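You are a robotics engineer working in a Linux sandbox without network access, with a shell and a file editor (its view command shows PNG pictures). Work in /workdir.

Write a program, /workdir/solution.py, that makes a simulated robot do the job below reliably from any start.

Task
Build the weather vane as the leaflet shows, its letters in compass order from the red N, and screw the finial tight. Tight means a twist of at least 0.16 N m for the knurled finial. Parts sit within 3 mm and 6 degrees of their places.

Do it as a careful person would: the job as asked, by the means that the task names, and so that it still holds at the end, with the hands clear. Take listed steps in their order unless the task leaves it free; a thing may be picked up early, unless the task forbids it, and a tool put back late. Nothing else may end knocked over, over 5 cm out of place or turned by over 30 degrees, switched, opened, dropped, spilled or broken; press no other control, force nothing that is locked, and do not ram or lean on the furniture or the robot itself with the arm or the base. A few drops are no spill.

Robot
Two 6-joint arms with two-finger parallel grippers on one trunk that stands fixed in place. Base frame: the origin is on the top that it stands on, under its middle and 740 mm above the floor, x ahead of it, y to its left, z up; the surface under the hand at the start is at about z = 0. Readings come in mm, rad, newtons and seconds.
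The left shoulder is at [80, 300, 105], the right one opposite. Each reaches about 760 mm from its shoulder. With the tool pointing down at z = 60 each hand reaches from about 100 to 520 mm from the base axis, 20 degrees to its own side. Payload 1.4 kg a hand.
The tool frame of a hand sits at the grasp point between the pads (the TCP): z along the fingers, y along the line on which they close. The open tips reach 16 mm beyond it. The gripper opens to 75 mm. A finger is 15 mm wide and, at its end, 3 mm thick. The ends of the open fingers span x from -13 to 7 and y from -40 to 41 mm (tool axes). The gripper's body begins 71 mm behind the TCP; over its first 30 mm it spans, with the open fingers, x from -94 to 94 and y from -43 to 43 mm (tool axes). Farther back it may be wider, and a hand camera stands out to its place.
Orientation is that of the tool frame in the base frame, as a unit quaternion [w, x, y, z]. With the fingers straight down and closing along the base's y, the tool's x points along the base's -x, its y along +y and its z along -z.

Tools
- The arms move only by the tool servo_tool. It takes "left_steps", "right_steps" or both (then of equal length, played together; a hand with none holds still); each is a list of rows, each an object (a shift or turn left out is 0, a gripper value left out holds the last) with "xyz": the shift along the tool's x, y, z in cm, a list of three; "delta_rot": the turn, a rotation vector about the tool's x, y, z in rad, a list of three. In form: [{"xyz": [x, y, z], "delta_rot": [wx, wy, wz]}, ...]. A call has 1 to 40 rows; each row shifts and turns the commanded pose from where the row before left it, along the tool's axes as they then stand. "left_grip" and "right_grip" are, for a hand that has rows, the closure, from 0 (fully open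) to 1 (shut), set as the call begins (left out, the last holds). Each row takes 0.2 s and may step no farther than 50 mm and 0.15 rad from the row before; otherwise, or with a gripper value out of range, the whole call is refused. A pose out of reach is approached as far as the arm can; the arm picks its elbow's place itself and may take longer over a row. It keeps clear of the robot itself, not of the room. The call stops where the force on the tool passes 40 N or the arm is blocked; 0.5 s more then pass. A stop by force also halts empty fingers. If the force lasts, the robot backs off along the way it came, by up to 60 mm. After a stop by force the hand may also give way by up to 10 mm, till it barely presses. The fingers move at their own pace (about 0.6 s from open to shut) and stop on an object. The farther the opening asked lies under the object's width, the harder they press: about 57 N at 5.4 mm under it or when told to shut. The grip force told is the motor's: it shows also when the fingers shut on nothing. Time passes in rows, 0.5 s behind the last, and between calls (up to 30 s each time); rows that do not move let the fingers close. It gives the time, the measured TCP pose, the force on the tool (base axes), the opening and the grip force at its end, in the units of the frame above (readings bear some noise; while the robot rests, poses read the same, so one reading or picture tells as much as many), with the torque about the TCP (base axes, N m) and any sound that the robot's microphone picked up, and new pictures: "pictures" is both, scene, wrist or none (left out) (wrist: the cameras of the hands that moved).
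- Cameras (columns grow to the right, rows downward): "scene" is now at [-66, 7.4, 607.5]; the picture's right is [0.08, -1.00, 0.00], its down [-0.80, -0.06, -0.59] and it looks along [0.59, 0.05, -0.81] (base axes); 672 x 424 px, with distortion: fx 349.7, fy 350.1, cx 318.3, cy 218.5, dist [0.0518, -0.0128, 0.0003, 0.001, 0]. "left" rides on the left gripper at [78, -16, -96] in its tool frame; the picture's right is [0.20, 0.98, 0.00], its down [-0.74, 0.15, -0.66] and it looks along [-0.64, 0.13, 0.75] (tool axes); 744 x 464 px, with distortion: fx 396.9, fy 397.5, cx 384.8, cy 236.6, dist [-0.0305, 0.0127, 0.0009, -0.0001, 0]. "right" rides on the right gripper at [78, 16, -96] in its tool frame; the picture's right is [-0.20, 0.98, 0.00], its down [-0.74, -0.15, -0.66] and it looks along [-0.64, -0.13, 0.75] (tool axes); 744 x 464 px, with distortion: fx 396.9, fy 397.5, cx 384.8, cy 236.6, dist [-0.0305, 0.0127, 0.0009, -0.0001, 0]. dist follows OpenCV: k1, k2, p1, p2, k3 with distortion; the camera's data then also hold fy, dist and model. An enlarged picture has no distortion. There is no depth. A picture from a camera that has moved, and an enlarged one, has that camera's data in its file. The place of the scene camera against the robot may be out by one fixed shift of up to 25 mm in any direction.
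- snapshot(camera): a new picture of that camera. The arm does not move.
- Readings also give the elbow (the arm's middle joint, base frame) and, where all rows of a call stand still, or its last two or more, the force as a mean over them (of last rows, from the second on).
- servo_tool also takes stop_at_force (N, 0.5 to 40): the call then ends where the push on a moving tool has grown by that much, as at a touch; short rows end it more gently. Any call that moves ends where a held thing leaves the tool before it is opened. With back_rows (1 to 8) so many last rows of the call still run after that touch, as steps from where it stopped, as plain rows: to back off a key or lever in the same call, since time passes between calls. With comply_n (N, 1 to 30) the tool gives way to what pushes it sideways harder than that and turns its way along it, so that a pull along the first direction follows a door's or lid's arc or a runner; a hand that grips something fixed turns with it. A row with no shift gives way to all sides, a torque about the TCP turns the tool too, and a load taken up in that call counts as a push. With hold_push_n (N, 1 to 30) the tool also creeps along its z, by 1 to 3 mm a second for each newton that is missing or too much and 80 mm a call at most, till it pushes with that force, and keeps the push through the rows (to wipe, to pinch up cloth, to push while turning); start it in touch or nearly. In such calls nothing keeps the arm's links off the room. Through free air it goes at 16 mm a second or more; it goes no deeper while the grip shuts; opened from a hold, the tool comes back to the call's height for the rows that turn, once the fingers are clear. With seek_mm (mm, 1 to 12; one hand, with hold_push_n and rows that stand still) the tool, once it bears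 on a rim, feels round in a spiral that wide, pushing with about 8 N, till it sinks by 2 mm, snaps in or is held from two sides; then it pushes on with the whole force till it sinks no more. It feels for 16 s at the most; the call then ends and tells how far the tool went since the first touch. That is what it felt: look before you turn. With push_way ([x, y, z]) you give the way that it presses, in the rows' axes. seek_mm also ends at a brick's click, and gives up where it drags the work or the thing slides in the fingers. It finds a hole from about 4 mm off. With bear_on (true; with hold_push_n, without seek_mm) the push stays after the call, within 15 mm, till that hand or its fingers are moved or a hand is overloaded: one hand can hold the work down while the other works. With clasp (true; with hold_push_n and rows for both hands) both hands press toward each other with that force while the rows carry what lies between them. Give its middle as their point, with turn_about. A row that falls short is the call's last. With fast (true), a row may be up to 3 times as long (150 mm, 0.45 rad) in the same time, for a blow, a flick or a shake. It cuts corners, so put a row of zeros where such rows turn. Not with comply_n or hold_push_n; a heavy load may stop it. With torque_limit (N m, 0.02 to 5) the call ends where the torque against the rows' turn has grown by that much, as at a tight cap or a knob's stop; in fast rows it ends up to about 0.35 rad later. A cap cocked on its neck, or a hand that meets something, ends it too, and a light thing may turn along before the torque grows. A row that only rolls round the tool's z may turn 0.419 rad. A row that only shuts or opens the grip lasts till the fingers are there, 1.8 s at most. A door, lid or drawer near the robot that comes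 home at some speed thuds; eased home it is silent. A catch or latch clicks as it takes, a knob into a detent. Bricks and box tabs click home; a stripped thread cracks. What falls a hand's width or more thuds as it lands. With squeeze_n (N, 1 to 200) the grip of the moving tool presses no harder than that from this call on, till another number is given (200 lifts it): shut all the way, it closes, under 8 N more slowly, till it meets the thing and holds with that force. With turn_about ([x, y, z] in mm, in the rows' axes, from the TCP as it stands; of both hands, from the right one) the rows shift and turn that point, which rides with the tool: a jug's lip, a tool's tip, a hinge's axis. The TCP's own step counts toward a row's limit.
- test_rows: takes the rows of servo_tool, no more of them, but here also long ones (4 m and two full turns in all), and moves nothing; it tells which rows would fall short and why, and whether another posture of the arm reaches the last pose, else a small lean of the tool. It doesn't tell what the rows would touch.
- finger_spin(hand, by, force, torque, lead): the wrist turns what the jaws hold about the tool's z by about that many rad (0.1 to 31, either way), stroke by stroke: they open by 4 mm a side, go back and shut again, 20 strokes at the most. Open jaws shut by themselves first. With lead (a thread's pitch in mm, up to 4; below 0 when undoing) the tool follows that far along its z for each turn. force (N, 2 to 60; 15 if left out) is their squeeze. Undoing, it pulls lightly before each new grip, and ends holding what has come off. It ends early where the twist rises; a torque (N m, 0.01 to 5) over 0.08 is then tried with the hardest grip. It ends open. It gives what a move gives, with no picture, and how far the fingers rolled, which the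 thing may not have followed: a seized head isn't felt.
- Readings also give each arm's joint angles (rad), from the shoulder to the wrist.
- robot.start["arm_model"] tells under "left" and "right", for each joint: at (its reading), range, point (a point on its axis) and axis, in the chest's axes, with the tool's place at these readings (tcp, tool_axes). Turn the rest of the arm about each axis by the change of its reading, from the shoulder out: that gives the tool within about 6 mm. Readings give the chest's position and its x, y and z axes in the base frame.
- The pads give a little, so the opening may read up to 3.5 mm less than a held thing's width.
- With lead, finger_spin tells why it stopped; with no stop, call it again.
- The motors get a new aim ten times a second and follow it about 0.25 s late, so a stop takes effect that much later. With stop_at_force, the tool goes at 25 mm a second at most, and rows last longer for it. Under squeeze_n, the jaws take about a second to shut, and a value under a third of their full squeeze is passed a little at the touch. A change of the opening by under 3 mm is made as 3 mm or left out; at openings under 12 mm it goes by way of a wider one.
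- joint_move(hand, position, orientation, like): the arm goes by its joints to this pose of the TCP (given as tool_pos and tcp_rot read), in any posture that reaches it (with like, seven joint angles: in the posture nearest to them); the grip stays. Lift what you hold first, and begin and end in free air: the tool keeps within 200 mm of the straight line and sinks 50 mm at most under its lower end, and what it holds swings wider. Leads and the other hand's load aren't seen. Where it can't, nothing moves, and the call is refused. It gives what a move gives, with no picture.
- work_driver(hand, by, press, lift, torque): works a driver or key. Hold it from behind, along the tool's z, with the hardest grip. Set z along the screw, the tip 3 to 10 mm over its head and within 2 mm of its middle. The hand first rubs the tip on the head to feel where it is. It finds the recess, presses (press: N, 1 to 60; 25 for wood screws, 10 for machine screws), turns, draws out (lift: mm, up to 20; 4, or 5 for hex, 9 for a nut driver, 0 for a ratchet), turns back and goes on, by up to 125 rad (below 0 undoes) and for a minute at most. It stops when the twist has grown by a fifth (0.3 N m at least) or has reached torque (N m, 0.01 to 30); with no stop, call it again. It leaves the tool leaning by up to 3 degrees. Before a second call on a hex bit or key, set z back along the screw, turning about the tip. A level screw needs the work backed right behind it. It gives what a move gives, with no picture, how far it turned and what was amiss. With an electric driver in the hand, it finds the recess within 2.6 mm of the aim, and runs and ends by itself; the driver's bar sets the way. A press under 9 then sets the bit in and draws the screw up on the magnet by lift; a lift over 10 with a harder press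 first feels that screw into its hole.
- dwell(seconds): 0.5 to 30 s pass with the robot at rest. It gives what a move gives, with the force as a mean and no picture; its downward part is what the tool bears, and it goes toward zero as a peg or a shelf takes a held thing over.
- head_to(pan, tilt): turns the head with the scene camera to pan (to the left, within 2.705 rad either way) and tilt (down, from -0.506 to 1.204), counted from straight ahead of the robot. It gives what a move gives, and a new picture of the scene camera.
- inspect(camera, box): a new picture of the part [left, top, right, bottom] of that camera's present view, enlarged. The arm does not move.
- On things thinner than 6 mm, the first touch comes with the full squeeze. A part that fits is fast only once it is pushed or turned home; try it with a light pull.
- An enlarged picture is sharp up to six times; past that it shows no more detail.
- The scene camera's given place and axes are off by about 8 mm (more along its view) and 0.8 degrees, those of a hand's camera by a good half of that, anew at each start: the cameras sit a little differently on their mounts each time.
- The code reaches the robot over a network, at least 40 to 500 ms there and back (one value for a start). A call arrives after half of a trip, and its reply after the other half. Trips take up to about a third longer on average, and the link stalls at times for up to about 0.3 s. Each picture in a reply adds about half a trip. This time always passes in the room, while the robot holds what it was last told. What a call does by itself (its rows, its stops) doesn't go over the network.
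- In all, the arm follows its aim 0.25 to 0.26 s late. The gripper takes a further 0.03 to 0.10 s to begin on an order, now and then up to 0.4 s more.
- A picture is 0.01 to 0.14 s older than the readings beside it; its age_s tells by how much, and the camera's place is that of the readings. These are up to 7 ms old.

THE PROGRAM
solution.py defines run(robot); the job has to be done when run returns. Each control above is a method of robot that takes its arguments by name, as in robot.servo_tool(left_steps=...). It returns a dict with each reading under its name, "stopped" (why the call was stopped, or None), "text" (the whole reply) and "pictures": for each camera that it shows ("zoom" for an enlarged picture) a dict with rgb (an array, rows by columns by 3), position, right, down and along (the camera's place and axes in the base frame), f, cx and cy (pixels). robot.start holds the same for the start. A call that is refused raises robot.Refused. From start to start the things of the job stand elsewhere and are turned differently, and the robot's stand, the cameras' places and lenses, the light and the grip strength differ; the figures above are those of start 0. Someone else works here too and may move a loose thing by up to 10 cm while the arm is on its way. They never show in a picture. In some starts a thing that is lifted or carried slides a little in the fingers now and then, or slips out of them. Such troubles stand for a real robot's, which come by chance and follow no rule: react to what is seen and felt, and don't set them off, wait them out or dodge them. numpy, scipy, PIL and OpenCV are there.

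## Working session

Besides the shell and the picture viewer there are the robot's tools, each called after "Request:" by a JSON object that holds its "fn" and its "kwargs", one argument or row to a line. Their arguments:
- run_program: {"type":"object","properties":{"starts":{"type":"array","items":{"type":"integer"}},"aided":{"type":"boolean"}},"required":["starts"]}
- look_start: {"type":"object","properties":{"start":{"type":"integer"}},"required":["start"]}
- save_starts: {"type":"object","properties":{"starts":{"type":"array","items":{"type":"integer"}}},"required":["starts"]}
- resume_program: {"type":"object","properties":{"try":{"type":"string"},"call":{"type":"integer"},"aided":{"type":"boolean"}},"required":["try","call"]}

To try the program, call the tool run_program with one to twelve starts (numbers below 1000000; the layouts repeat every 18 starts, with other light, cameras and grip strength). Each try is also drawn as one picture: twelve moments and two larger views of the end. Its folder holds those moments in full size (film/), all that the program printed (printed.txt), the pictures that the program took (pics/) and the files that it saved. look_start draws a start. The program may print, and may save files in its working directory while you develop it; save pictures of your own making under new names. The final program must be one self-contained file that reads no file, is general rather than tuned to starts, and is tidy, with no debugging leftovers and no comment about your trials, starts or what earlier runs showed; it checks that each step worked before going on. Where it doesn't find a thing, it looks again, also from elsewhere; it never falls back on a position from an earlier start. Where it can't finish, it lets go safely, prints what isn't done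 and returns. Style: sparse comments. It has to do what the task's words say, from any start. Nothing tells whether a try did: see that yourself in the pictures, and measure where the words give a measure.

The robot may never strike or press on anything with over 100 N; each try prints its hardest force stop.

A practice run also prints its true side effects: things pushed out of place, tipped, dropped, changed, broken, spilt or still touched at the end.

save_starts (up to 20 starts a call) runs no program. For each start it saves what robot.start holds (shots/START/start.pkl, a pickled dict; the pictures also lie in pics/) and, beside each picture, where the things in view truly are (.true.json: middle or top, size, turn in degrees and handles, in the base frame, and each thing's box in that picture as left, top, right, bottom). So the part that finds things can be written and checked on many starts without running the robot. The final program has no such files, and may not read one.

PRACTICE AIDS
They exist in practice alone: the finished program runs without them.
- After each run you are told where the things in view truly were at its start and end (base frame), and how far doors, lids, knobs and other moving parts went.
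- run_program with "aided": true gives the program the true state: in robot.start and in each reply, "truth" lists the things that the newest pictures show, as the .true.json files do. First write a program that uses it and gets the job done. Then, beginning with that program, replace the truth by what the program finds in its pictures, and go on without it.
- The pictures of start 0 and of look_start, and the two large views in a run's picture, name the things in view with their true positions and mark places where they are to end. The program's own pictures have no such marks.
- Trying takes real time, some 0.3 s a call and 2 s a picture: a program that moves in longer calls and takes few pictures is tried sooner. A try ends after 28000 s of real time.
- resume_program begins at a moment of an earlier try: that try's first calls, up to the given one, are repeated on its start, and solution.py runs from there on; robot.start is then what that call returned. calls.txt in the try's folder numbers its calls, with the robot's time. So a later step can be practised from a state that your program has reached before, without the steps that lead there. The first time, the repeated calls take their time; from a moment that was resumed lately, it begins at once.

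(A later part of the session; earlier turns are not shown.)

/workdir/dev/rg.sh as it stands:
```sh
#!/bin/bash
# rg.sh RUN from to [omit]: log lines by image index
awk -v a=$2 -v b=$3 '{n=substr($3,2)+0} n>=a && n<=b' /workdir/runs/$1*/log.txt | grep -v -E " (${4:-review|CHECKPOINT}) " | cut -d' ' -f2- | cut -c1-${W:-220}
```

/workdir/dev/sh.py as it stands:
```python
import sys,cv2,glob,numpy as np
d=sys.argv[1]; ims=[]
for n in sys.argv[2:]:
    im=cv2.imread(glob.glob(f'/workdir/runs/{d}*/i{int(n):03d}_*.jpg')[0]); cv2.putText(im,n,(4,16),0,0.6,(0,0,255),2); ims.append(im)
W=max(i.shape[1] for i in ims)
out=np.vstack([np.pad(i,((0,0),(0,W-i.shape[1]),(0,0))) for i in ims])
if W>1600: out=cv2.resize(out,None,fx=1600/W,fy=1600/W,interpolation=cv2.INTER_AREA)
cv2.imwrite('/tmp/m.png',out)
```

Request:
{"fn": "run_program", "kwargs": {
  "starts": [56,58,83,67,62,64]
}}

```text
start 56: the program ran to its end; ended at 2445 s after 1763 calls; force stops 0; side effects: none; picture: runs/038_start56/film.png
truly, at the start (base frame, mm): weather vane foot middle [220.0, 79.0, 126.0], turned 122.0 degrees; long sleeve middle [249.0, -65.0, 25.0], turned 91.0 degrees; four-way hub middle [562.0, 59.0, 11.0], turned 18.0 degrees; north letter middle [371.0, 322.0, 44.0], turned 89.0 degrees; east letter middle [243.0, 324.0, 44.0], turned 89.0 degrees; south letter middle [435.0, 321.0, 44.0], turned 89.0 degrees; west letter middle [307.0, 323.0, 44.0], turned 89.0 degrees; long sleeve middle [410.0, 140.0, 25.0], turned -177.0 degrees; three-way hub middle [231.0, -359.0, 11.0], turned -49.0 degrees; wind cup middle [243.0, -160.0, 9.0], turned 57.0 degrees; wind cup middle [407.0, -31.0, 9.0], turned -142.0 degrees; wind cup middle [360.0, -206.0, 29.0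], turned -99.0 degrees; brass sleeve middle [325.0, -49.0, 20.0], turned 81.0 degrees; copper fish pointer middle [525.0, -214.0, 16.0], turned 73.0 degrees; knurled finial middle [376.0, 183.0, 14.0], turned 3.0 degrees; letter rack middle [338.0, 303.0, 16.0], turned 89.0 degrees
truly, at the end (base frame, mm): weather vane foot middle [219.0, 84.0, 126.0], turned 116.0 degrees; long sleeve middle [219.0, 83.0, 55.0], turned -149.0 degrees; four-way hub middle [219.0, 83.0, 91.0], turned -118.0 degrees; north letter middle [165.0, 112.0, 114.0], turned 152.0 degrees; east letter middle [247.0, 137.0, 114.0], turned 62.0 degrees; south letter middle [272.0, 55.0, 114.0], turned -28.0 degrees; west letter middle [190.0, 30.0, 114.0], turned -118.0 degrees; long sleeve middle [219.0, 84.0, 127.0], turned -169.0 degrees; three-way hub middle [215.0, 82.0, 163.0], turned -144.0 degrees; wind cup middle [218.0, 141.0, 178.0], turned 96.0 degrees; wind cup middle [268.0, 56.0, 178.0], turned -24.0 degrees; wind cup middle [169.0, 55.0, 178.0], turned -144.0 degrees; brass sleeve middle [219.0, 84.0, 194.0], turned 113.0 degrees; copper fish pointer middle [219.0, 91.0, 227.0], turned -87.0 degrees; knurled finial middle [219.0, 84.0, 263.0], turned -78.0 degrees
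The weather vane is built and its finial is tight.

start 58: the program ran to its end; ended at 2312 s after 1311 calls; force stops 0; side effects: none; picture: runs/038_start58/film.png
truly, at the start (base frame, mm): weather vane foot middle [516.0, -132.0, 126.0], turned 170.0 degrees; long sleeve middle [315.0, -174.0, 25.0], turned -97.0 degrees; four-way hub middle [379.0, -200.0, 11.0], turned 179.0 degrees; north letter middle [358.0, 162.0, 44.0], turned 109.0 degrees; east letter middle [237.0, 120.0, 44.0], turned 109.0 degrees; south letter middle [418.0, 183.0, 44.0], turned 109.0 degrees; west letter middle [297.0, 141.0, 44.0], turned 109.0 degrees; long sleeve middle [415.0, -17.0, 25.0], turned 124.0 degrees; three-way hub middle [327.0, -46.0, 11.0], turned 56.0 degrees; wind cup middle [263.0, -431.0, 9.0], turned 73.0 degrees; wind cup middle [207.0, -56.0, 9.0], turned -157.0 degrees; wind cup middle [572.0, -320.0, 9.0], turned -119.0 degrees; brass sleeve middle [253.0, -213.0, 20.0], turned 79.0 degrees; copper fish pointer middle [453.0, -452.0, 16.0], turned 0.0 degrees; knurled finial middle [172.0, -302.0, 14.0], turned 7.0 degrees; wind cup rack middle [413.0, -373.0, 22.0], turned -89.0 degrees
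truly, at the end (base frame, mm): weather vane foot middle [516.0, -132.0, 126.0], turned 169.0 degrees; long sleeve middle [515.0, -132.0, 127.0], turned -12.0 degrees; four-way hub middle [515.0, -132.0, 91.0], turned 63.0 degrees; north letter middle [543.0, -78.0, 114.0], turned 63.0 degrees; east letter middle [569.0, -160.0, 114.0], turned -27.0 degrees; south letter middle [488.0, -186.0, 114.0], turned -117.0 degrees; west letter middle [461.0, -105.0, 114.0], turned 153.0 degrees; long sleeve middle [516.0, -133.0, 55.0], turned 168.0 degrees; three-way hub middle [512.0, -131.0, 163.0], turned 154.0 degrees; wind cup middle [566.0, -105.0, 178.0], turned 34.0 degrees; wind cup middle [467.0, -102.0, 178.0], turned 154.0 degrees; wind cup middle [514.0, -189.0, 178.0], turned -86.0 degrees; brass sleeve middle [516.0, -132.0, 194.0], turned -161.0 degrees; copper fish pointer middle [509.0, -131.0, 227.0], turned -4.0 degrees; knurled finial middle [516.0, -132.0, 263.0], turned -124.0 degrees
The weather vane is built and its finial is tight.

start 83: the program ran to its end; ended at 2362 s after 1657 calls; force stops 0; side effects: none; picture: runs/038_start83/film.png
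truly, at the start (base frame, mm): weather vane foot middle [354.0, 37.0, 126.0], turned -95.0 degrees; long sleeve middle [115.0, -74.0, 25.0], turned -60.0 degrees; four-way hub middle [393.0, 170.0, 11.0], turned -56.0 degrees; north letter middle [390.0, 318.0, 44.0], turned 83.0 degrees; east letter middle [263.0, 333.0, 44.0], turned 83.0 degrees; south letter middle [454.0, 310.0, 44.0], turned 83.0 degrees; west letter middle [327.0, 325.0, 44.0], turned 83.0 degrees; long sleeve middle [367.0, 432.0, 25.0], turned -153.0 degrees; three-way hub middle [249.0, 180.0, 11.0], turned 12.0 degrees; wind cup middle [392.0, -327.0, 9.0], turned 158.0 degrees; wind cup middle [468.0, -86.0, 9.0], turned -151.0 degrees; wind cup middle [579.0, -168.0, 9.0], turned 83.0 degrees; brass sleeve middle [460.0, -32.0, 20.0], turned 51.0 degrees; copper fish pointer middle [309.0, -103.0, 16.0], turned -19.0 degrees; knurled finial middle [535.0, -18.0, 14.0], turned -72.0 degrees; letter rack middle [356.0, 302.0, 16.0], turned 83.0 degrees
truly, at the end (base frame, mm): weather vane foot middle [354.0, 37.0, 126.0], turned -95.0 degrees; long sleeve middle [354.0, 37.0, 127.0], turned -163.0 degrees; four-way hub middle [355.0, 37.0, 91.0], turned 142.0 degrees; north letter middle [317.0, -10.0, 114.0], turned -128.0 degrees; east letter middle [307.0, 75.0, 114.0], turned 142.0 degrees; south letter middle [392.0, 85.0, 114.0], turned 52.0 degrees; west letter middle [402.0, 0.0, 114.0], turned -38.0 degrees; long sleeve middle [354.0, 38.0, 55.0], turned 63.0 degrees; three-way hub middle [350.0, 36.0, 163.0], turned -162.0 degrees; wind cup middle [371.0, 92.0, 178.0], turned 78.0 degrees; wind cup middle [393.0, -4.0, 178.0], turned -42.0 degrees; wind cup middle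 [298.0, 25.0, 178.0], turned -162.0 degrees; brass sleeve middle [354.0, 37.0, 194.0], turned -34.0 degrees; copper fish pointer middle [350.0, 32.0, 227.0], turned 59.0 degrees; knurled finial middle [354.0, 37.0, 263.0], turned -95.0 degrees
The weather vane is built and its finial is tight.

start 67: the program ran to its end; ended at 2675 s after 1608 calls; force stops 0; side effects: none; picture: runs/038_start67/film.png
truly, at the start (base frame, mm): weather vane foot middle [305.0, 104.0, 126.0], turned 108.0 degrees; long sleeve middle [421.0, 115.0, 25.0], turned -39.0 degrees; four-way hub middle [147.0, 38.0, 11.0], turned 10.0 degrees; north letter middle [341.0, 309.0, 44.0], turned 77.0 degrees; east letter middle [216.0, 337.0, 44.0], turned 77.0 degrees; south letter middle [403.0, 294.0, 44.0], turned 77.0 degrees; west letter middle [279.0, 323.0, 44.0], turned 77.0 degrees; three-way hub middle [228.0, -394.0, 11.0], turned 180.0 degrees; wind cup middle [205.0, -152.0, 9.0], turned 26.0 degrees; wind cup middle [200.0, -275.0, 11.0], turned -33.0 degrees; wind cup middle [339.0, -349.0, 9.0], turned -13.0 degrees; brass sleeve middle [512.0, -89.0, 20.0], turned 6.0 degrees; copper fish pointer middle [401.0, -219.0, 26.0], turned 90.0 degrees; knurled finial middle [529.0, 62.0, 14.0], turned -40.0 degrees; letter rack middle [305.0, 297.0, 16.0], turned 77.0 degrees; wind cup rack middle [331.0, -220.0, 22.0], turned -89.0 degrees
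truly, at the end (base frame, mm): weather vane foot middle [305.0, 104.0, 126.0], turned 108.0 degrees; long sleeve middle [305.0, 104.0, 55.0], turned -70.0 degrees; four-way hub middle [305.0, 104.0, 91.0], turned 89.0 degrees; north letter middle [245.0, 104.0, 114.0], turned 179.0 degrees; east letter middle [306.0, 164.0, 114.0], turned 89.0 degrees; south letter middle [366.0, 103.0, 114.0], turned -1.0 degrees; west letter middle [304.0, 43.0, 114.0], turned -91.0 degrees; long sleeve middle [305.0, 104.0, 127.0], turned -144.0 degrees; three-way hub middle [152.0, -379.0, 11.0], turned 177.0 degrees; wind cup middle [205.0, -152.0, 9.0], turned 26.0 degrees; wind cup middle [200.0, -275.0, 11.0], turned -33.0 degrees; wind cup middle [374.0, 273.0, 9.0], turned 155.0 degrees; brass sleeve middle [512.0, -89.0, 20.0], turned 6.0 degrees; copper fish pointer middle [457.0, -120.0, 16.0], turned -54.0 degrees; knurled finial middle [326.0, 346.0, 14.0], turned -90.0 degrees
Stopped: no hand gets at the three-way hub.
Not fitted: three-way hub, brass sleeve, fish pointer, finial, wind cup, wind cup, wind cup - the finial is not tight.

start 62: the program ran to its end; ended at 2076 s after 1423 calls; force stops 0; side effects: none; picture: runs/038_start62/film.png
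truly, at the start (base frame, mm): weather vane foot middle [291.0, 96.0, 126.0], turned -89.0 degrees; long sleeve middle [442.0, 466.0, 25.0], turned -165.0 degrees; four-way hub middle [355.0, 226.0, 11.0], turned -141.0 degrees; north letter middle [367.0, 374.0, 44.0], turned 90.0 degrees; east letter middle [239.0, 373.0, 44.0], turned 90.0 degrees; south letter middle [431.0, 374.0, 44.0], turned 90.0 degrees; west letter middle [303.0, 374.0, 44.0], turned 90.0 degrees; long sleeve middle [214.0, -13.0, 25.0], turned 113.0 degrees; three-way hub middle [232.0, 217.0, 11.0], turned -67.0 degrees; wind cup middle [335.0, -266.0, 9.0], turned 167.0 degrees; wind cup middle [145.0, 50.0, 9.0], turned 151.0 degrees; wind cup middle [426.0, 35.0, 9.0], turned -33.0 degrees; brass sleeve middle [432.0, 114.0, 20.0], turned 52.0 degrees; copper fish pointer middle [580.0, -233.0, 16.0], turned 160.0 degrees; knurled finial middle [193.0, -76.0, 14.0], turned -22.0 degrees; letter rack middle [335.0, 354.0, 16.0], turned 90.0 degrees
truly, at the end (base frame, mm): weather vane foot middle [291.0, 96.0, 126.0], turned -89.0 degrees; long sleeve middle [291.0, 97.0, 127.0], turned 148.0 degrees; four-way hub middle [291.0, 96.0, 91.0], turned 57.0 degrees; north letter middle [240.0, 129.0, 114.0], turned 147.0 degrees; east letter middle [324.0, 147.0, 114.0], turned 57.0 degrees; south letter middle [342.0, 64.0, 114.0], turned -33.0 degrees; west letter middle [259.0, 45.0, 114.0], turned -123.0 degrees; long sleeve middle [291.0, 97.0, 55.0], turned 119.0 degrees; three-way hub middle [292.0, 93.0, 163.0], turned -66.0 degrees; wind cup middle [329.0, 139.0, 178.0], turned 54.0 degrees; wind cup middle [235.0, 108.0, 178.0], turned 174.0 degrees; wind cup middle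 [309.0, 43.0, 178.0], turned -66.0 degrees; brass sleeve middle [291.0, 97.0, 194.0], turned 169.0 degrees; copper fish pointer middle [293.0, 104.0, 227.0], turned -106.0 degrees; knurled finial middle [291.0, 96.0, 263.0], turned -71.0 degrees; amber gift box middle [130.0, -950.0, 11.0], turned -10.0 degrees
The weather vane is built and its finial is tight.

start 64: the program ran to its end; ended at 2209 s after 1333 calls; force stops 0; side effects: none; picture: runs/038_start64/film.png
truly, at the start (base frame, mm): weather vane foot middle [195.0, 18.0, 126.0], turned 118.0 degrees; long sleeve middle [349.0, 51.0, 25.0], turned -91.0 degrees; four-way hub middle [142.0, 181.0, 11.0], turned -23.0 degrees; north letter middle [362.0, 229.0, 44.0], turned 98.0 degrees; east letter middle [235.0, 210.0, 44.0], turned 99.0 degrees; south letter middle [425.0, 238.0, 44.0], turned 99.0 degrees; west letter middle [298.0, 219.0, 44.0], turned 99.0 degrees; long sleeve middle [489.0, -141.0, 25.0], turned 58.0 degrees; three-way hub middle [394.0, -478.0, 11.0], turned -72.0 degrees; wind cup middle [187.0, -233.0, 9.0], turned -120.0 degrees; wind cup middle [345.0, -69.0, 9.0], turned 150.0 degrees; wind cup middle [470.0, -88.0, 9.0], turned -59.0 degrees; brass sleeve middle [314.0, -15.0, 20.0], turned -158.0 degrees; copper fish pointer middle [625.0, -311.0, 23.0], turned 3.0 degrees; knurled finial middle [181.0, -146.0, 14.0], turned 112.0 degrees; wind cup rack middle [473.0, -294.0, 22.0], turned -101.0 degrees
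truly, at the end (base frame, mm): weather vane foot middle [195.0, 18.0, 126.0], turned 117.0 degrees; long sleeve middle [195.0, 18.0, 127.0], turned -141.0 degrees; four-way hub middle [195.0, 18.0, 91.0], turned 168.0 degrees; north letter middle [208.0, 77.0, 114.0], turned 78.0 degrees; east letter middle [254.0, 5.0, 114.0], turned -12.0 degrees; south letter middle [182.0, -41.0, 114.0], turned -102.0 degrees; west letter middle [136.0, 31.0, 114.0], turned 168.0 degrees; long sleeve middle [195.0, 18.0, 55.0], turned 66.0 degrees; three-way hub middle [194.0, 22.0, 163.0], turned 100.0 degrees; wind cup middle [246.0, -6.0, 178.0], turned -20.0 degrees; wind cup middle [148.0, -14.0, 178.0], turned -140.0 degrees; wind cup middle [190.0, 75.0, 178.0], turned 100.0 degrees; brass sleeve middle [195.0, 18.0, 194.0], turned -172.0 degrees; copper fish pointer middle [190.0, 14.0, 227.0], turned 41.0 degrees; knurled finial middle [195.0, 18.0, 263.0], turned 162.0 degrees
The weather vane is built and its finial is tight.
```

```bash
cd /workdir; for k in 56 58 83 62 64; do echo == $k; grep -E " (TROUBLE|STOP|END|RESYNC) |SHOVE" runs/038_start$k/log.txt | grep -v "torque grew" | cut -c1-150; done; echo == 67; grep -E " (TROUBLE|STOP|END|RESYNC|PLAN|DELIVER) |SHOVE" runs/038_start67/log.txt | cut -d' ' -f2- | cut -c1-150
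```

```text
== 56
196s c49 i15 TROUBLE the wind cup is not where it was seen
1160s c641 i288 TROUBLE the three-way hub binds on its way down
1365s c761 i327 TROUBLE the three-way hub does not go in
1929s c1105 i448 TROUBLE the fish pointer is not where it was
1964s c1123 i452 PLAN fish pointer right SHOVE 104.4 [40.7 -23.5 0] [557.1 -219.7 5.08]
1994s c1142 i460 PLAN fish pointer right SHOVE 104.1 [40.7 -23.5 0] [560 -224.5 5.02]
2169s c1252 i514 TROUBLE the foot is not where it was
2219s c1279 i528 TROUBLE the foot is not where it was
2350s c1355 i573 TROUBLE the left arm has no room where it has to go
2622s c1466 i593 TROUBLE the left hand seems too far from its readings
2998s c1657 i615 TROUBLE the left hand seems too far from its readings
3120s c1763 i634 END None 2443.6
== 58
1795s c942 i494 STOP stopped in row 5 (right hand): the held thing left the tool; the commanded pose is now the measured one [0.31 0.41 0.74 1.08 -0.1
1796s c943 i494 TROUBLE the right arm did not get where it was sent: stopped in row 5 (right hand): the held thing left the tool; the commanded pose i
2740s c1311 i608 END None 2306.3
== 83
1585s c888 i376 STOP it is out of reach [1.49 0.82 1.19 0.98 0.41 -1.66] [1.49 0.81 1.14 1.05 0.39 -1.66] (-0.06 0.08 0.04) (right hand out of reach, 
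1585s c889 i376 TROUBLE the right arm did not get where it was sent: it is out of reach
1993s c1167 i457 TROUBLE the brass sleeve does not go in
2257s c1328 i500 RESYNC right [0.85 78.4 -122.4 51.6 7.17 -18.3] [0.97 0.25 0.96 1.14 0.31 0.33]
2257s c1329 i500 TROUBLE the right arm has met something
2988s c1657 i590 END None 2359.5
== 62
2049s c1202 i464 TROUBLE the left arm finds no free way
2586s c1423 i492 END None 2073.4
== 64
1147s c598 i250 STOP stopped in row 6 (right hand): the held thing left the tool; the commanded pose is now the measured one [1.1 -0.23 1.47 1.12 -0.1
1148s c599 i250 TROUBLE the right arm did not get where it was sent: stopped in row 6 (right hand): the held thing left the tool; the commanded pose i
2584s c1333 i469 END None 2204.6
== 67
c52 i15 PLAN long sleeve right slide 7.39 18 0 0
c68 i22 DELIVER slide 3.54 0
c116 i36 PLAN four-way hub right slide 11 14.6 53.3 0
c131 i41 DELIVER slide 5.83 53.3
c171 i54 PLAN finial left lay 13.3 28 0 0
c195 i62 DELIVER lay 4.56 0
c205 i65 PLAN north letter left peg 4 6 0 0
c226 i76 DELIVER peg 1.62 0
c254 i85 PLAN south letter left peg 9.61 6 0 0
c279 i117 DELIVER peg 5.46 0
c292 i136 RESYNC left [21.7 15 36.1 99.8 -45.3 -5.53] [-0.88 0.26 1.46 1.19 0.03 0.78]
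c293 i136 TROUBLE the left arm has met something
c312 i137 DELIVER peg 7.41 0
c328 i169 TROUBLE the south letter is not seen in the fingers
c346 i170 DELIVER lay 4.66 0
c361 i193 PLAN east letter right peg 4.39 6 0 -60
c378 i200 PLAN east letter right peg 1.13 6 0 0
c413 i218 TROUBLE the east letter sticks in its rack
c430 i221 PLAN west letter right peg 11.6 6 0 165
c448 i228 PLAN west letter right peg 8 6 0 0
c474 i248 DELIVER peg 3.38 0
c477 i249 RESYNC right [-11.8 34.2 25.9 -78.8 12.7 15.6] [1.28 0.12 1.71 0.6 0.52 0.44]
c486 i260 TROUBLE the four-way hub is not where it was
c504 i261 DELIVER lay 1.8 0
c543 i306 PLAN east letter right peg 16.5 6 0 0
c564 i322 DELIVER peg 3.92 0
c575 i350 TROUBLE the east letter is not seen in the fingers
c593 i351 DELIVER peg 6.95 0
c599 i355 STOP stopped in row 8 (right hand): the held thing left the tool; the commanded pose is now the measured one [1.35 0.32 2.41 -1.22 0.94 -1.6
c600 i355 TROUBLE the right arm did not get where it was sent: stopped in row 8 (right hand): the held thing left the tool; the commanded pose is now 
c621 i360 PLAN east letter right peg 13 6 0 30
c637 i367 PLAN east letter right peg 10.6 6 0 0
c658 i384 DELIVER peg 0.58 0
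c686 i399 PLAN fish pointer right lay 28.3 20 0 0
c703 i404 DELIVER lay 1.05 0
c712 i407 PLAN wind cup right lay 34.3 6 0 0
c729 i412 DELIVER lay 3.25 0
c738 i415 PLAN wind cup right lay 34.4 6 0 0
c755 i420 DELIVER lay 2.21 0
c764 i423 PLAN west letter right lay 38 6 0 0
c781 i435 DELIVER lay 3.26 0
c790 i438 PLAN three-way hub right lay 25.8 14.6 0 0
c794 i441 TROUBLE the three-way hub is not where it was
c809 i442 PLAN west letter right lay 33.8 8 0 0
c819 i445 TROUBLE the fingers missed the west letter
c836 i448 PLAN west letter right lay 39.9 6 0 0
c846 i458 TROUBLE the fingers missed the west letter
c863 i461 PLAN west letter right SHOVE 33.6 [33.8 -19.5 0] [356.6 -335.9 4.32]
c878 i472 PLAN west letter right SHOVE 33.6 [33.8 -19.5 0] [356 -335.7 4.24]
c893 i485 PLAN west letter right SHOVE 46.9 [40.7 -23.5 0] [359.2 -336.9 3.62]
c905 i497 PLAN west letter right SHOVE 48.4 [40.7 -23.5 0] [358.6 -337.1 3.22]
c920 i510 PLAN west letter right SHOVE 48.4 [40.7 -23.5 0] [358 -337.8 3.22]
c935 i523 PLAN west letter right SHOVE 48.3 [40.7 -23.5 0] [357.8 -338.1 3.19]
c947 i535 PLAN west letter right SHOVE 48.8 [40.7 -23.5 0] [357.7 -338.2 3.04]
c959 i547 PLAN west letter right lay 51.2 8 0 0
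c972 i551 TROUBLE the fingers missed the west letter
c989 i554 PLAN west letter right lay 41.2 6 0 0
c998 i564 STOP stopped in row 3 (right hand): the held thing left the tool; the commanded pose is now the measured one [-0.04 0.25 2 0.82 0.01 -0.81] 
c999 i564 TROUBLE the right arm did not get where it was sent: stopped in row 3 (right hand): the held thing left the tool; the commanded pose is now 
c1015 i565 PLAN west letter right peg 26.4 6 0 -150
c1032 i572 PLAN west letter right peg 28.8 6 0 -75
c1050 i579 PLAN west letter right peg 26.5 6 0 -15
c1066 i586 PLAN west letter right peg 20.2 6 0 0
c1090 i596 DELIVER peg 3.68 0
c1126 i623 PLAN south letter left lay 53.6 6 0 0
c1143 i628 DELIVER lay 5.08 0
c1153 i631 PLAN finial left lay 26.8 28 0 0
c1175 i644 DELIVER lay 2.51 0
c1184 i647 PLAN south letter right peg 19.6 6 0 0
c1208 i665 DELIVER lay 25.5 0
c1219 i669 PLAN wind cup left lay 31.4 6 0 0
c1239 i675 DELIVER lay 2.37 0
c1248 i678 PLAN south letter right lay 31.6 8 0 0
c1262 i689 TROUBLE the fingers missed the south letter
c1281 i692 PLAN south letter right lay 40.9 8 0 0
c1291 i702 TROUBLE the fingers missed the south letter
c1308 i705 PLAN south letter left lay 38.3 8 0 0
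c1317 i715 TROUBLE the south letter lies otherwise than was thought
c1333 i716 PLAN south letter right SHOVE 69.1 [-39 0 0] [205.8 -62.6 -0.54]
c1354 i731 PLAN south letter right peg 25.9 6 0 -90
c1374 i739 PLAN south letter right peg 23 6 0 0
c1398 i756 DELIVER peg 8.37 0
c1434 i776 PLAN long sleeve left slide 2.97 18 13.8 0
c1450 i782 DELIVER slide 2.47 13.8
c1502 i821 TROUBLE no hand gets at the three-way hub
c1517 i822 TROUBLE no hand gets at the three-way hub
c1530 i823 TROUBLE no hand gets at the three-way hub
c1543 i824 TROUBLE no hand gets at the three-way hub
c1556 i825 TROUBLE no hand gets at the three-way hub
c1569 i826 TROUBLE no hand gets at the three-way hub
c1582 i827 TROUBLE no hand gets at the three-way hub
c1595 i828 TROUBLE no hand gets at the three-way hub
c1608 i829 TROUBLE no hand gets at the three-way hub
c1608 i829 END no hand gets at the three-way hub 2637.5
```

```bash
cd /workdir; W=250 dev/rg.sh 038_start67 85 138 'move|review' | cut -c1-250 | awk '{k=$1" "$3; if (k==p && $3=="measure") {n++; if (n>2) next} else n=0; p=k; print}'
```

```text
c254 i85 seated north letter 0.79 [-0.11 -0.1 0.07] [0.11 0.5 -0.19]
c254 i85 CHECKPOINT 254
c254 i85 PLAN south letter left peg 9.61 6 0 0
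c254 i85 post right 12 2.56
c256 i85 locate right 0.5 10 4 [2.12 0.77]
c258 i86 turn four-way hub 1.15 401.7 45.9
c258 i86 measure ((four-w (0.74/438 0.68/278)) (foot (0.94/524 0.79/276)) (long s (0.87/51 0.66/140))) ([0.32 -0.09 -0.74 0.44] [0.04 -0.1 0.14 1.22] [-0.24 -0.16 0 0])
c258 i87 measure ((four-w (0.74/438 0.68/278)) (foot (0.94/524 0.79/276)) (long s (0.87/51 0.66/140))) ([0.32 -0.09 -0.74 0.44] [0.04 -0.1 0.14 1.22] [-0.24 -0.16 0 0])
c258 i88 measure ((four-w (0.74/438 0.70/278)) (foot (0.94/524 0.79/276)) (long s (0.87/51 0.66/140))) ([0.2 -0.13 -0.74 0.43] [0.03 -0.1 0.17 1.19] [-0.24 -0.16 0 0])
c260 i89 locate left 0.56 5 3 [3.29 1.3]
c262 i90 measure ((south  (0.55/397 0.74/346))) ([-0.89 -1.88 2.07 1.27] [-1.52 -1.16 3.02 1.87])
c262 i91 measure ((south  (0.52/397 0.70/346))) ([-0.88 -1.88 2.07 1.27] [-1.53 -1.13 2.95 1.95])
c262 i92 measure ((south  (0.38/393 0.44/374))) ([-0.76 -1.82 1.9 1.25] [-2.16 -3.8 3.62 3.63])
c265 i98 measure ((south  (0.68/311 0.76/361))) ([0.08 0.23 -1.38 1.45] [0.49 0.3 -0.19 0.98])
c268 i99 measure ((south  (0.66/278 0.78/350))) ([0.39 0.27 0.81 0.72] [0.46 0.31 -0.65 0.96])
c268 i100 pick miss [-0.72 -0.4 -1.31]
c270 i100 width 5.4 [0.13 0.37 0.44]
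c274 i100 measure ((letter (0.44/550 0.31/673))) ([0.3 -0.36 -0.62 1.74] [-0.16 8.98 9.08 6.63])
c274 i101 measure ((letter (0.29/580 0.38/644))) ([-0.67 -1.53 -0.37 2.48] [4.77 -2.24 0.5 1.82])
c274 i102 drawn 3 4.16 0.37 [-0.16 8.98 9.08]
c277 i102 measure ((south  (0.58/218 0.70/112))) ([-0.59 -0.58 -0.91 0.9] [1.69 1.14 -1.93 5.74])
c277 i103 measure ((south  (0.22/270 0.42/111))) ([-0.66 -0.61 -0.82 1.02] [3.21 0.07 -2.97 10.2])
c277 i104 measure ((south  (0.40/139 0.63/113))) ([-0.63 -0.56 -0.85 0.75] [3.01 1.02 -6.32 5.7])
c279 i117 turn four-way hub -1.24 455.9 0.46
c279 i117 DELIVER peg 5.46 0
c279 i117 post right 13 1.58
c282 i117 locate left 0.57 10 5 [3.98 0.9]
c284 i118 plant (0.82) 550.8 [0.09 0.08]
c287 i118 turn four-way hub -3.44 320.6 -33.9
c287 i118 measure ((south  (0.27/51 0.73/100 0.26/134)) (four-w (0.36/439 0.16/170 0.71/282)) (foot (0.78/417 0.68/231 0.00/50)) (long s (0.80/49 0.00/0 0.75/32))) ([4.46 -1.54 -2.39 5.59] [-0.66 0.5 0.53 0.68] [-0.05 0.11 0.07 3.19] [-0.07 -0.03 0 0
c287 i119 measure ((south  (0.64/42 0.70/109 0.31/42)) (four-w (0.37/407 0.32/179 0.77/281)) (foot (0.77/416 0.70/255 0.00/58)) (long s (0.79/49 0.00/0 0.88/36))) ([-3.89 1.14 2.83 3.22] [-4.16 -2.52 3.7 1.25] [0.14 -0.02 0 3.4] [-0.08 -0.03 0 0] [0.
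c287 i120 measure ((south  (0.37/51 0.72/109 0.16/150)) (four-w (0.33/419 0.16/171 0.78/279)) (foot (0.77/427 0.70/245 0.00/53)) (long s (0.81/47 0.00/0 0.72/33))) ([1.16 -0.71 -0.68 2.51] [-13.2 -1.54 5.13 4.15] [-0.07 -0 0.05 1.38] [-0.13 -0.05 0 0
c287 i130 off [13.8 -5.17 21.6] [3.12 -8.01 -1.63]
c291 i130 measure ((south  (0.48/49 0.62/106 0.33/56)) (four-w (0.36/437 0.21/168 0.83/242)) (foot (0.78/423 0.59/248 0.00/51)) (long s (0.75/51 0.00/0 0.82/29))) ([-0.15 -1.3 -0.66 0.59] [-0.01 -0.5 0.47 0.21] [0.2 0.08 0.22 3.66] [0.08 0.03 0 0] [-
c291 i131 measure ((south  (0.40/56 0.70/102 0.30/93)) (four-w (0.31/443 0.15/158 0.82/244)) (foot (0.77/423 0.61/250 0.00/51)) (long s (0.80/49 0.00/0 0.81/24))) ([3.7 -2.25 -1.61 3.54] [-2.56 -0.03 1.21 1.86] [0.07 0.24 0.04 2.71] [0.06 0.02 0 0] [
c291 i132 measure ((south  (0.40/59 0.72/103 0.29/94)) (four-w (0.30/447 0.13/161 0.83/244)) (foot (0.77/428 0.61/250 0.00/51)) (long s (0.80/49 0.00/0 0.80/27))) ([4.13 -2.33 -2.03 4.04] [-2.56 -0.23 1.13 1.66] [-0.11 0.21 0.17 2.72] [0.03 0.02 0 0]
c291 i136 off [14.7 -5.45 15.2] [-2.53 1.17 -2.25]
c292 i136 RESYNC left [21.7 15 36.1 99.8 -45.3 -5.53] [-0.88 0.26 1.46 1.19 0.03 0.78]
c293 i136 TROUBLE the left arm has met something
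c310 i136 turn four-way hub -10.4 349.2 -59.6
c310 i137 CHECKPOINT 310
c312 i137 turn four-way hub -1.24 360.2 -41
c312 i137 DELIVER peg 7.41 0
c312 i137 post right 15 2.55
c314 i137 locate right 0.42 9 3 [4.55 1.13]
c316 i138 turn four-way hub 1.15 603.2 49.3
c316 i138 measure ((four-w (0.78/440 0.65/307)) (foot (0.94/413 0.42/196)) (long s (0.90/52 0.80/134))) ([1.9 -3.19 7.02 1.5] [-0.04 -0.17 0.14 1.12] [-0.08 -0.08 0 0])
```

View /workdir/runs/038_start67/film.png

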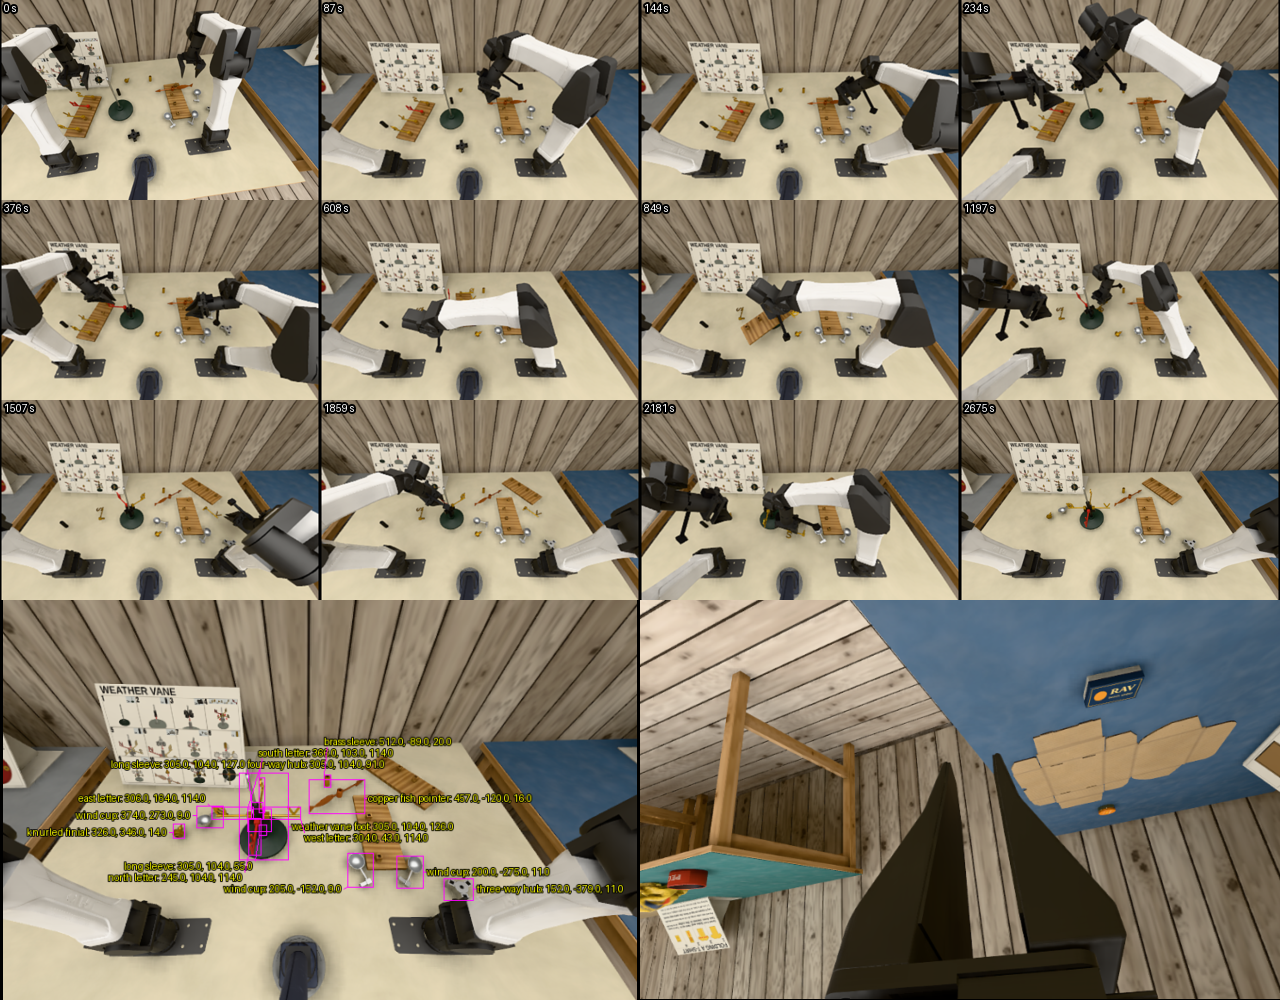

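```bash
cd /workdir; python3 dev/sh.py 038_start67 99 100 101 102; grep -h " drawn " runs/03[3478]*/log.txt | cut -d' ' -f4- | awk '{print $2,$3,$4}' | sort -k3 -n | awk '{printf "%s/%s/%s  ", $1,$2,$3}' | fold -w 200; grep -n "LETTER_RACK\|RACK_SEATS" src/c_parts.py | cut -c1-250
```

```text
3/4.16/0.37  4.5/20.7/0.54  3/19.8/0.61  3/3.43/0.61  3/-2.68/0.69  3/2.69/0.69  3/-1.02/0.71  3/0.88/0.72  3/-1.35/0.73  3/-2.91/0.74  6/8.16/0.74  3/-1.53/0.75  3/-3.61/0.75  3/-2.13/0.76  3/-3.87/0
.78  3/-2.72/0.79  3/-3.01/0.79  3/-2.22/0.81  3/-2.43/0.82  3/0.35/0.82  3/-1.11/0.83  3/-2.26/0.83  3/-2.5/0.83  3/-2.6/0.83  3/-3.08/0.83  3/-1.5/0.84  3/-2.09/0.84  3/-2.24/0.84  3/-2.46/0.84  3/-
2.54/0.84  3/-5.06/0.84  3/0.58/0.84  3/-1.44/0.85  3/-2.28/0.85  3/-2.5/0.85  3/-2.54/0.85  3/-2.59/0.85  3/1.19/0.85  3/-0.14/0.86  3/-2.36/0.86  3/-3.27/0.86  3/-4.41/0.86  3/0.57/0.86  3/-1.85/0.8
7  3/-1.85/0.87  3/-2.17/0.87  3/-2.19/0.87  3/-2.3/0.87  3/-3.21/0.87  3/-3.4/0.87  3/-4.68/0.87  3/0.56/0.87  3/1.43/0.87  3/-0/0.88  3/-1.69/0.88  3/-1.93/0.88  3/-2.6/0.88  3/-3.36/0.88  3/-3.82/0
.88  3/-4.42/0.88  3/-1.5/0.89  3/-1.99/0.89  3/-2.36/0.89  3/-2.9/0.89  3/0.76/0.89  3/-1.33/0.9  3/-2.06/0.9  3/-2.17/0.9  3/-2.34/0.9  3/-2.59/0.9  3/-2.65/0.9  3/-3.02/0.9  3/-3.53/0.9  3/-3.71/0.
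9  3/0.9/0.9  3/-0.97/0.91  3/-1.55/0.91  3/-1.88/0.91  3/-2.12/0.91  3/-2.37/0.91  3/-2.63/0.91  3/-3.3/0.91  3/-1.62/0.92  3/-2.47/0.92  3/-2.99/0.92  3/-3.06/0.92  3/-3.4/0.92  3/-4.9/0.92  3/-0.09
/0.93  3/-1.7/0.93  3/-1.14/0.94  3/0.74/0.95  3/0.4/0.96  7:RACK_SEATS = [vec(-20, y, 32) for y in (-96, -32, 32, 96)]
129:LETTER_RACK, CUP_RACK = make_rack('letter rack', RACK_SEATS, []), make_rack('cup rack', [vec(-20, y, 32) for y in (-100, -34, 32)], [(20, 103)])
162:        ([LETTER_RACK, CUP_RACK, FOOT, LEAFLET], tipped(EZ), [], 2 * PI)):
```

View /tmp/m.png

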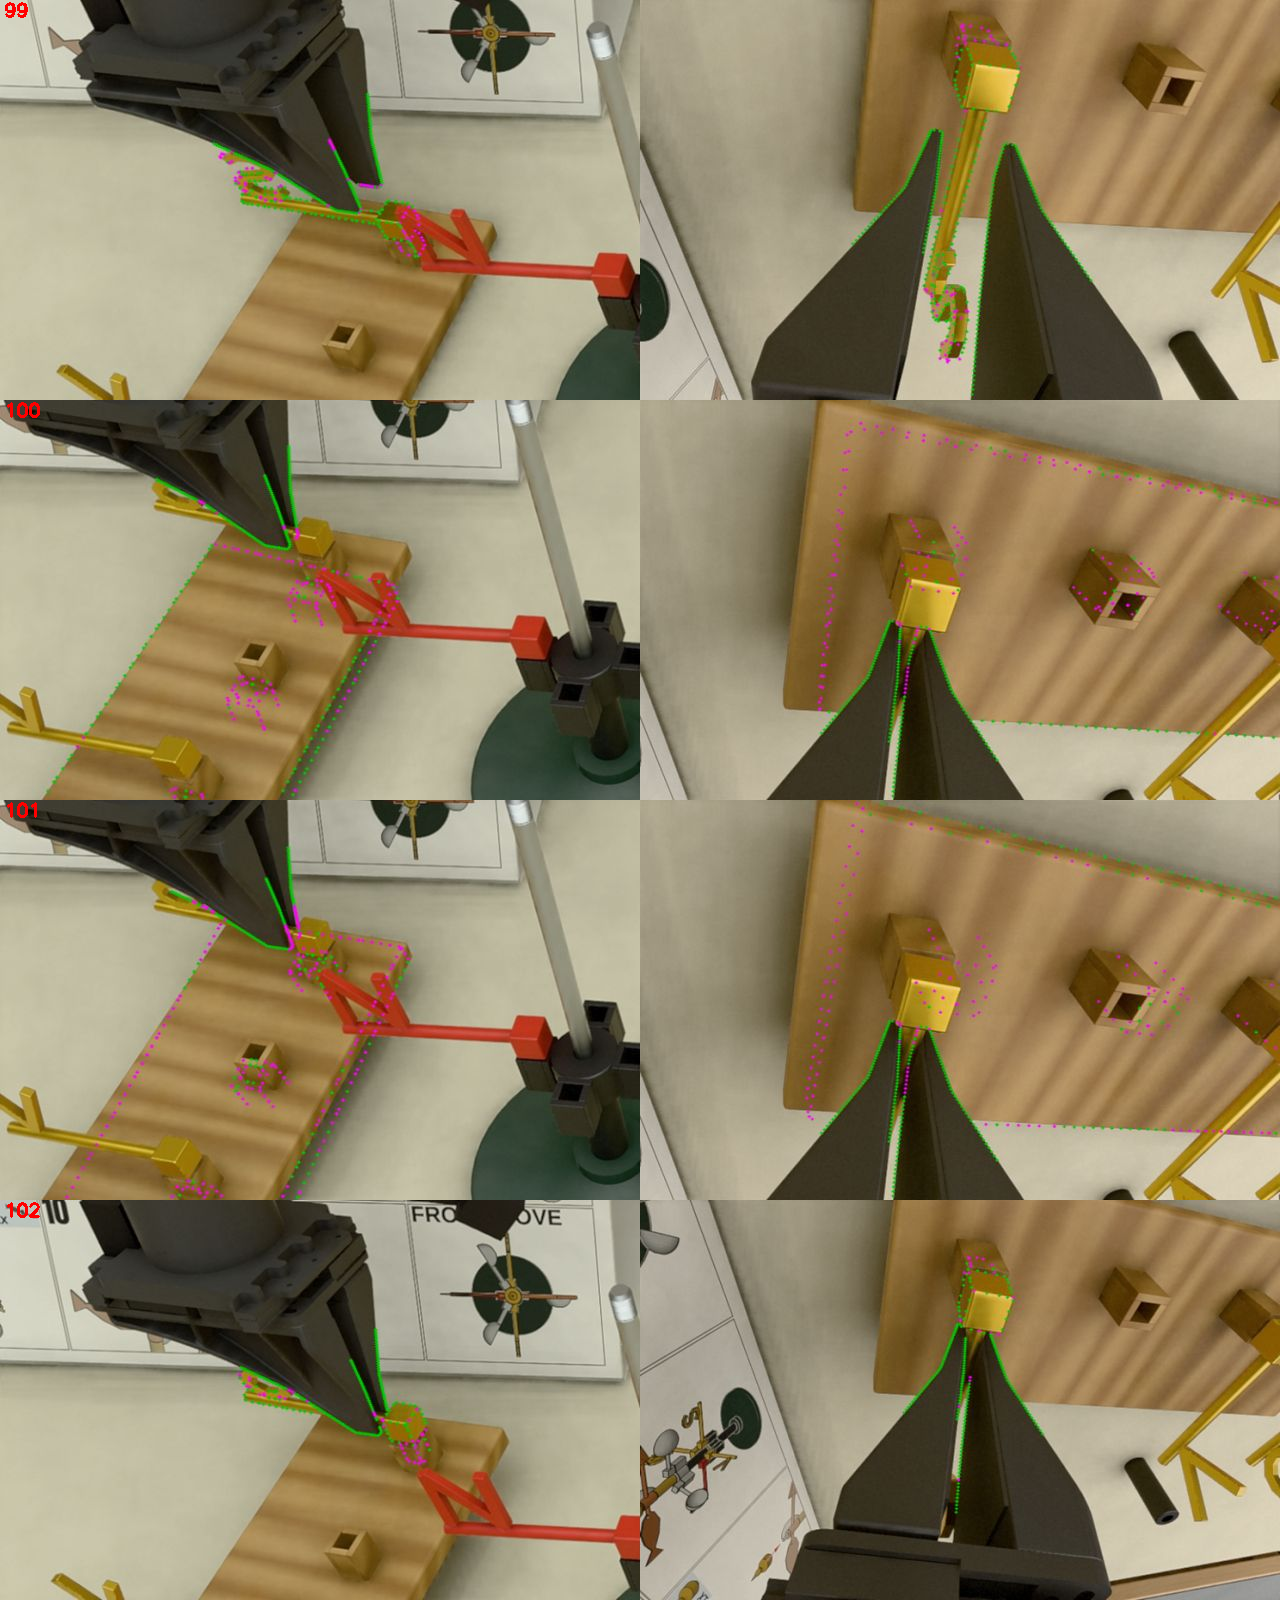

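```bash
cd /workdir; cat dev/why.py; ls runs/038_start67/ck15* runs/038_start67/ck14*; W=200 dev/rg.sh 038_start67 436 442 'move' | grep -v "review [^t]"; W=200 dev/rg.sh 038_start67 818 824 'move|review'
```

```text
def why(b,part,without=()):
    g=grasps_of(part.kind); tool=((part.world()@g.symmetries)[:,None]@g.T).reshape(-1,4,4); W=np.tile(g.width,len(g.symmetries))
    for arm in b.rig.arms.values():
        k=tool[:,2,2]<0.2; n0=k.sum()
        rc=reach_cost(arm,[tool[k],backed(tool[k],BACK),shifted(tool[k],LIFT*EZ)]); T=tool[k][np.isfinite(rc)]; w=W[k][np.isfinite(rc)]; rc=rc[np.isfinite(rc)]
        if not len(T): print('  ',arm.hand,n0,'none in reach'); continue
        def gap(wo):
            ob=b.obstacles(arm,[part]+wo,alone=True)
            return np.min([ob.of_arm(arm.hand,ik(arm.hand,P),w+2*PLAY) for P in (T,backed(T,BACK/2),backed(T,BACK),shifted(T,LIFT*EZ))],0)
        G=gap(list(without)); vane=[t for t in b.things if t.parent]; G2=gap(vane); G3=gap([t for t in b.things if t is not b.foot])
        print('  ',arm.hand,n0,'reach',len(T),'free',(G>0.5).sum(),f'best gap {G.max():.1f}','| bare vane',(G2>0.5).sum(),f'{G2.max():.1f}','| only foot',(G3>0.5).sum(),f'{G3.max():.1f}', 'mincost',rc[G>0.5].min() if (G>0.5).any() else '')
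runs/038_start67/ck1434.pkl
runs/038_start67/ck1502.pkl
runs/038_start67/ck1517.pkl
runs/038_start67/ck1530.pkl
runs/038_start67/ck1543.pkl
runs/038_start67/ck1556.pkl
runs/038_start67/ck1569.pkl
runs/038_start67/ck1582.pkl
runs/038_start67/ck1595.pkl
c785 i436 measure ((west l (0.84/358 0.74/320))) ([1.5 0.1 -0.29 1.27] [0.31 -0.88 -0.05 3.6])
c787 i437 back (6 5.6 5.2 4.8 4.4 4 3.6)
c790 i437 measure ((west l (0.67/457 0.73/411))) ([-1.87 1.8 0.68 1.68] [-0.06 1.18 -1.08 2.54])
c790 i438 CHECKPOINT 790
c790 i438 PLAN three-way hub right lay 25.8 14.6 0 0
c792 i438 locate right 0.49 10 6 [3.46 0.57]
c794 i439 measure ((three- (0.02/351 0.03/400))) ([8.08 -6.48 -16.9 0.72] [-0.63 0.32 0.21 4.52])
c794 i440 measure ((three- (0.01/343 0.01/417))) ([0.99 2.16 -3.09 0.2] [-0.29 0.16 -0.01 0.75])
c794 i441 TROUBLE the three-way hub is not where it was
c809 i441 turn four-way hub -1.24 407.8 -109.9
c809 i441 review three-way hub 0.02 True 0
c809 i442 CHECKPOINT 809
c809 i442 CHECKPOINT 809
c809 i442 PLAN west letter right lay 33.8 8 0 0
c811 i442 locate right 0.68 3 3 [2.8 0.41]
c1493 i818 measure ((long s (0.81/44 0.88/119 0.85/24)) (foot (0.89/231 1.00/82 1.00/30)) (long s (0.59/50 0.00/0 0.00/0))) ([0.87 0.7 -0.54 4.39] [0.22 -0.21 0.44 0.33] [-0.31 -0.08 0 0] [-0.1 -0.01 
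c1493 i819 off [-0.63 -0.1 -132.2] [0.15 1.07 -3.67]
c1497 i819 measure ((long s (0.97/40 0.86/108 0.81/14)) (foot (0.92/257 1.00/64 1.00/41)) (long s (0.69/50 0.00/0 0.00/0))) ([0.37 0.55 1.06 0.84] [0.48 0.03 0.04 0.14] [0.12 0.03 0 0] [-0.44 0.04 0.3
c1497 i820 off [0.51 0.01 -140.9] [0.01 -0.08 -0.96]
c1498 i820 back (5.95 5.56 4.99 4.64 4.28 3.97 3.44)
c1502 i820 measure ((long s (0.79/87 0.90/139 0.27/2)) (foot (0.94/288 0.90/22 0.95/119))) ([0.18 0.21 -0.95 0.21] [0.35 -0.35 0.39 0.14] [-0.22 0.12 0.71 0.74] [-0.1 -0.01 0 0])
c1502 i821 seated long sleeve 0.85 [0.25 0.02 0.71] [-0.11 0.1 -0.72]
c1502 i821 CHECKPOINT 1502
c1502 i821 TROUBLE no hand gets at the three-way hub
c1517 i821 turn four-way hub -1.24 610.9 -174
c1517 i822 CHECKPOINT 1517
c1517 i822 CHECKPOINT 1517
c1517 i822 TROUBLE no hand gets at the three-way hub
c1530 i822 turn four-way hub 1.05 697.3 -176.1
c1530 i823 CHECKPOINT 1530
c1530 i823 CHECKPOINT 1530
c1530 i823 TROUBLE no hand gets at the three-way hub
c1543 i823 turn four-way hub -1.24 561.7 -176.9
c1543 i824 CHECKPOINT 1543
c1543 i824 CHECKPOINT 1543
c1543 i824 TROUBLE no hand gets at the three-way hub
c1556 i824 turn four-way hub 1.05 706.2 -177.5
```

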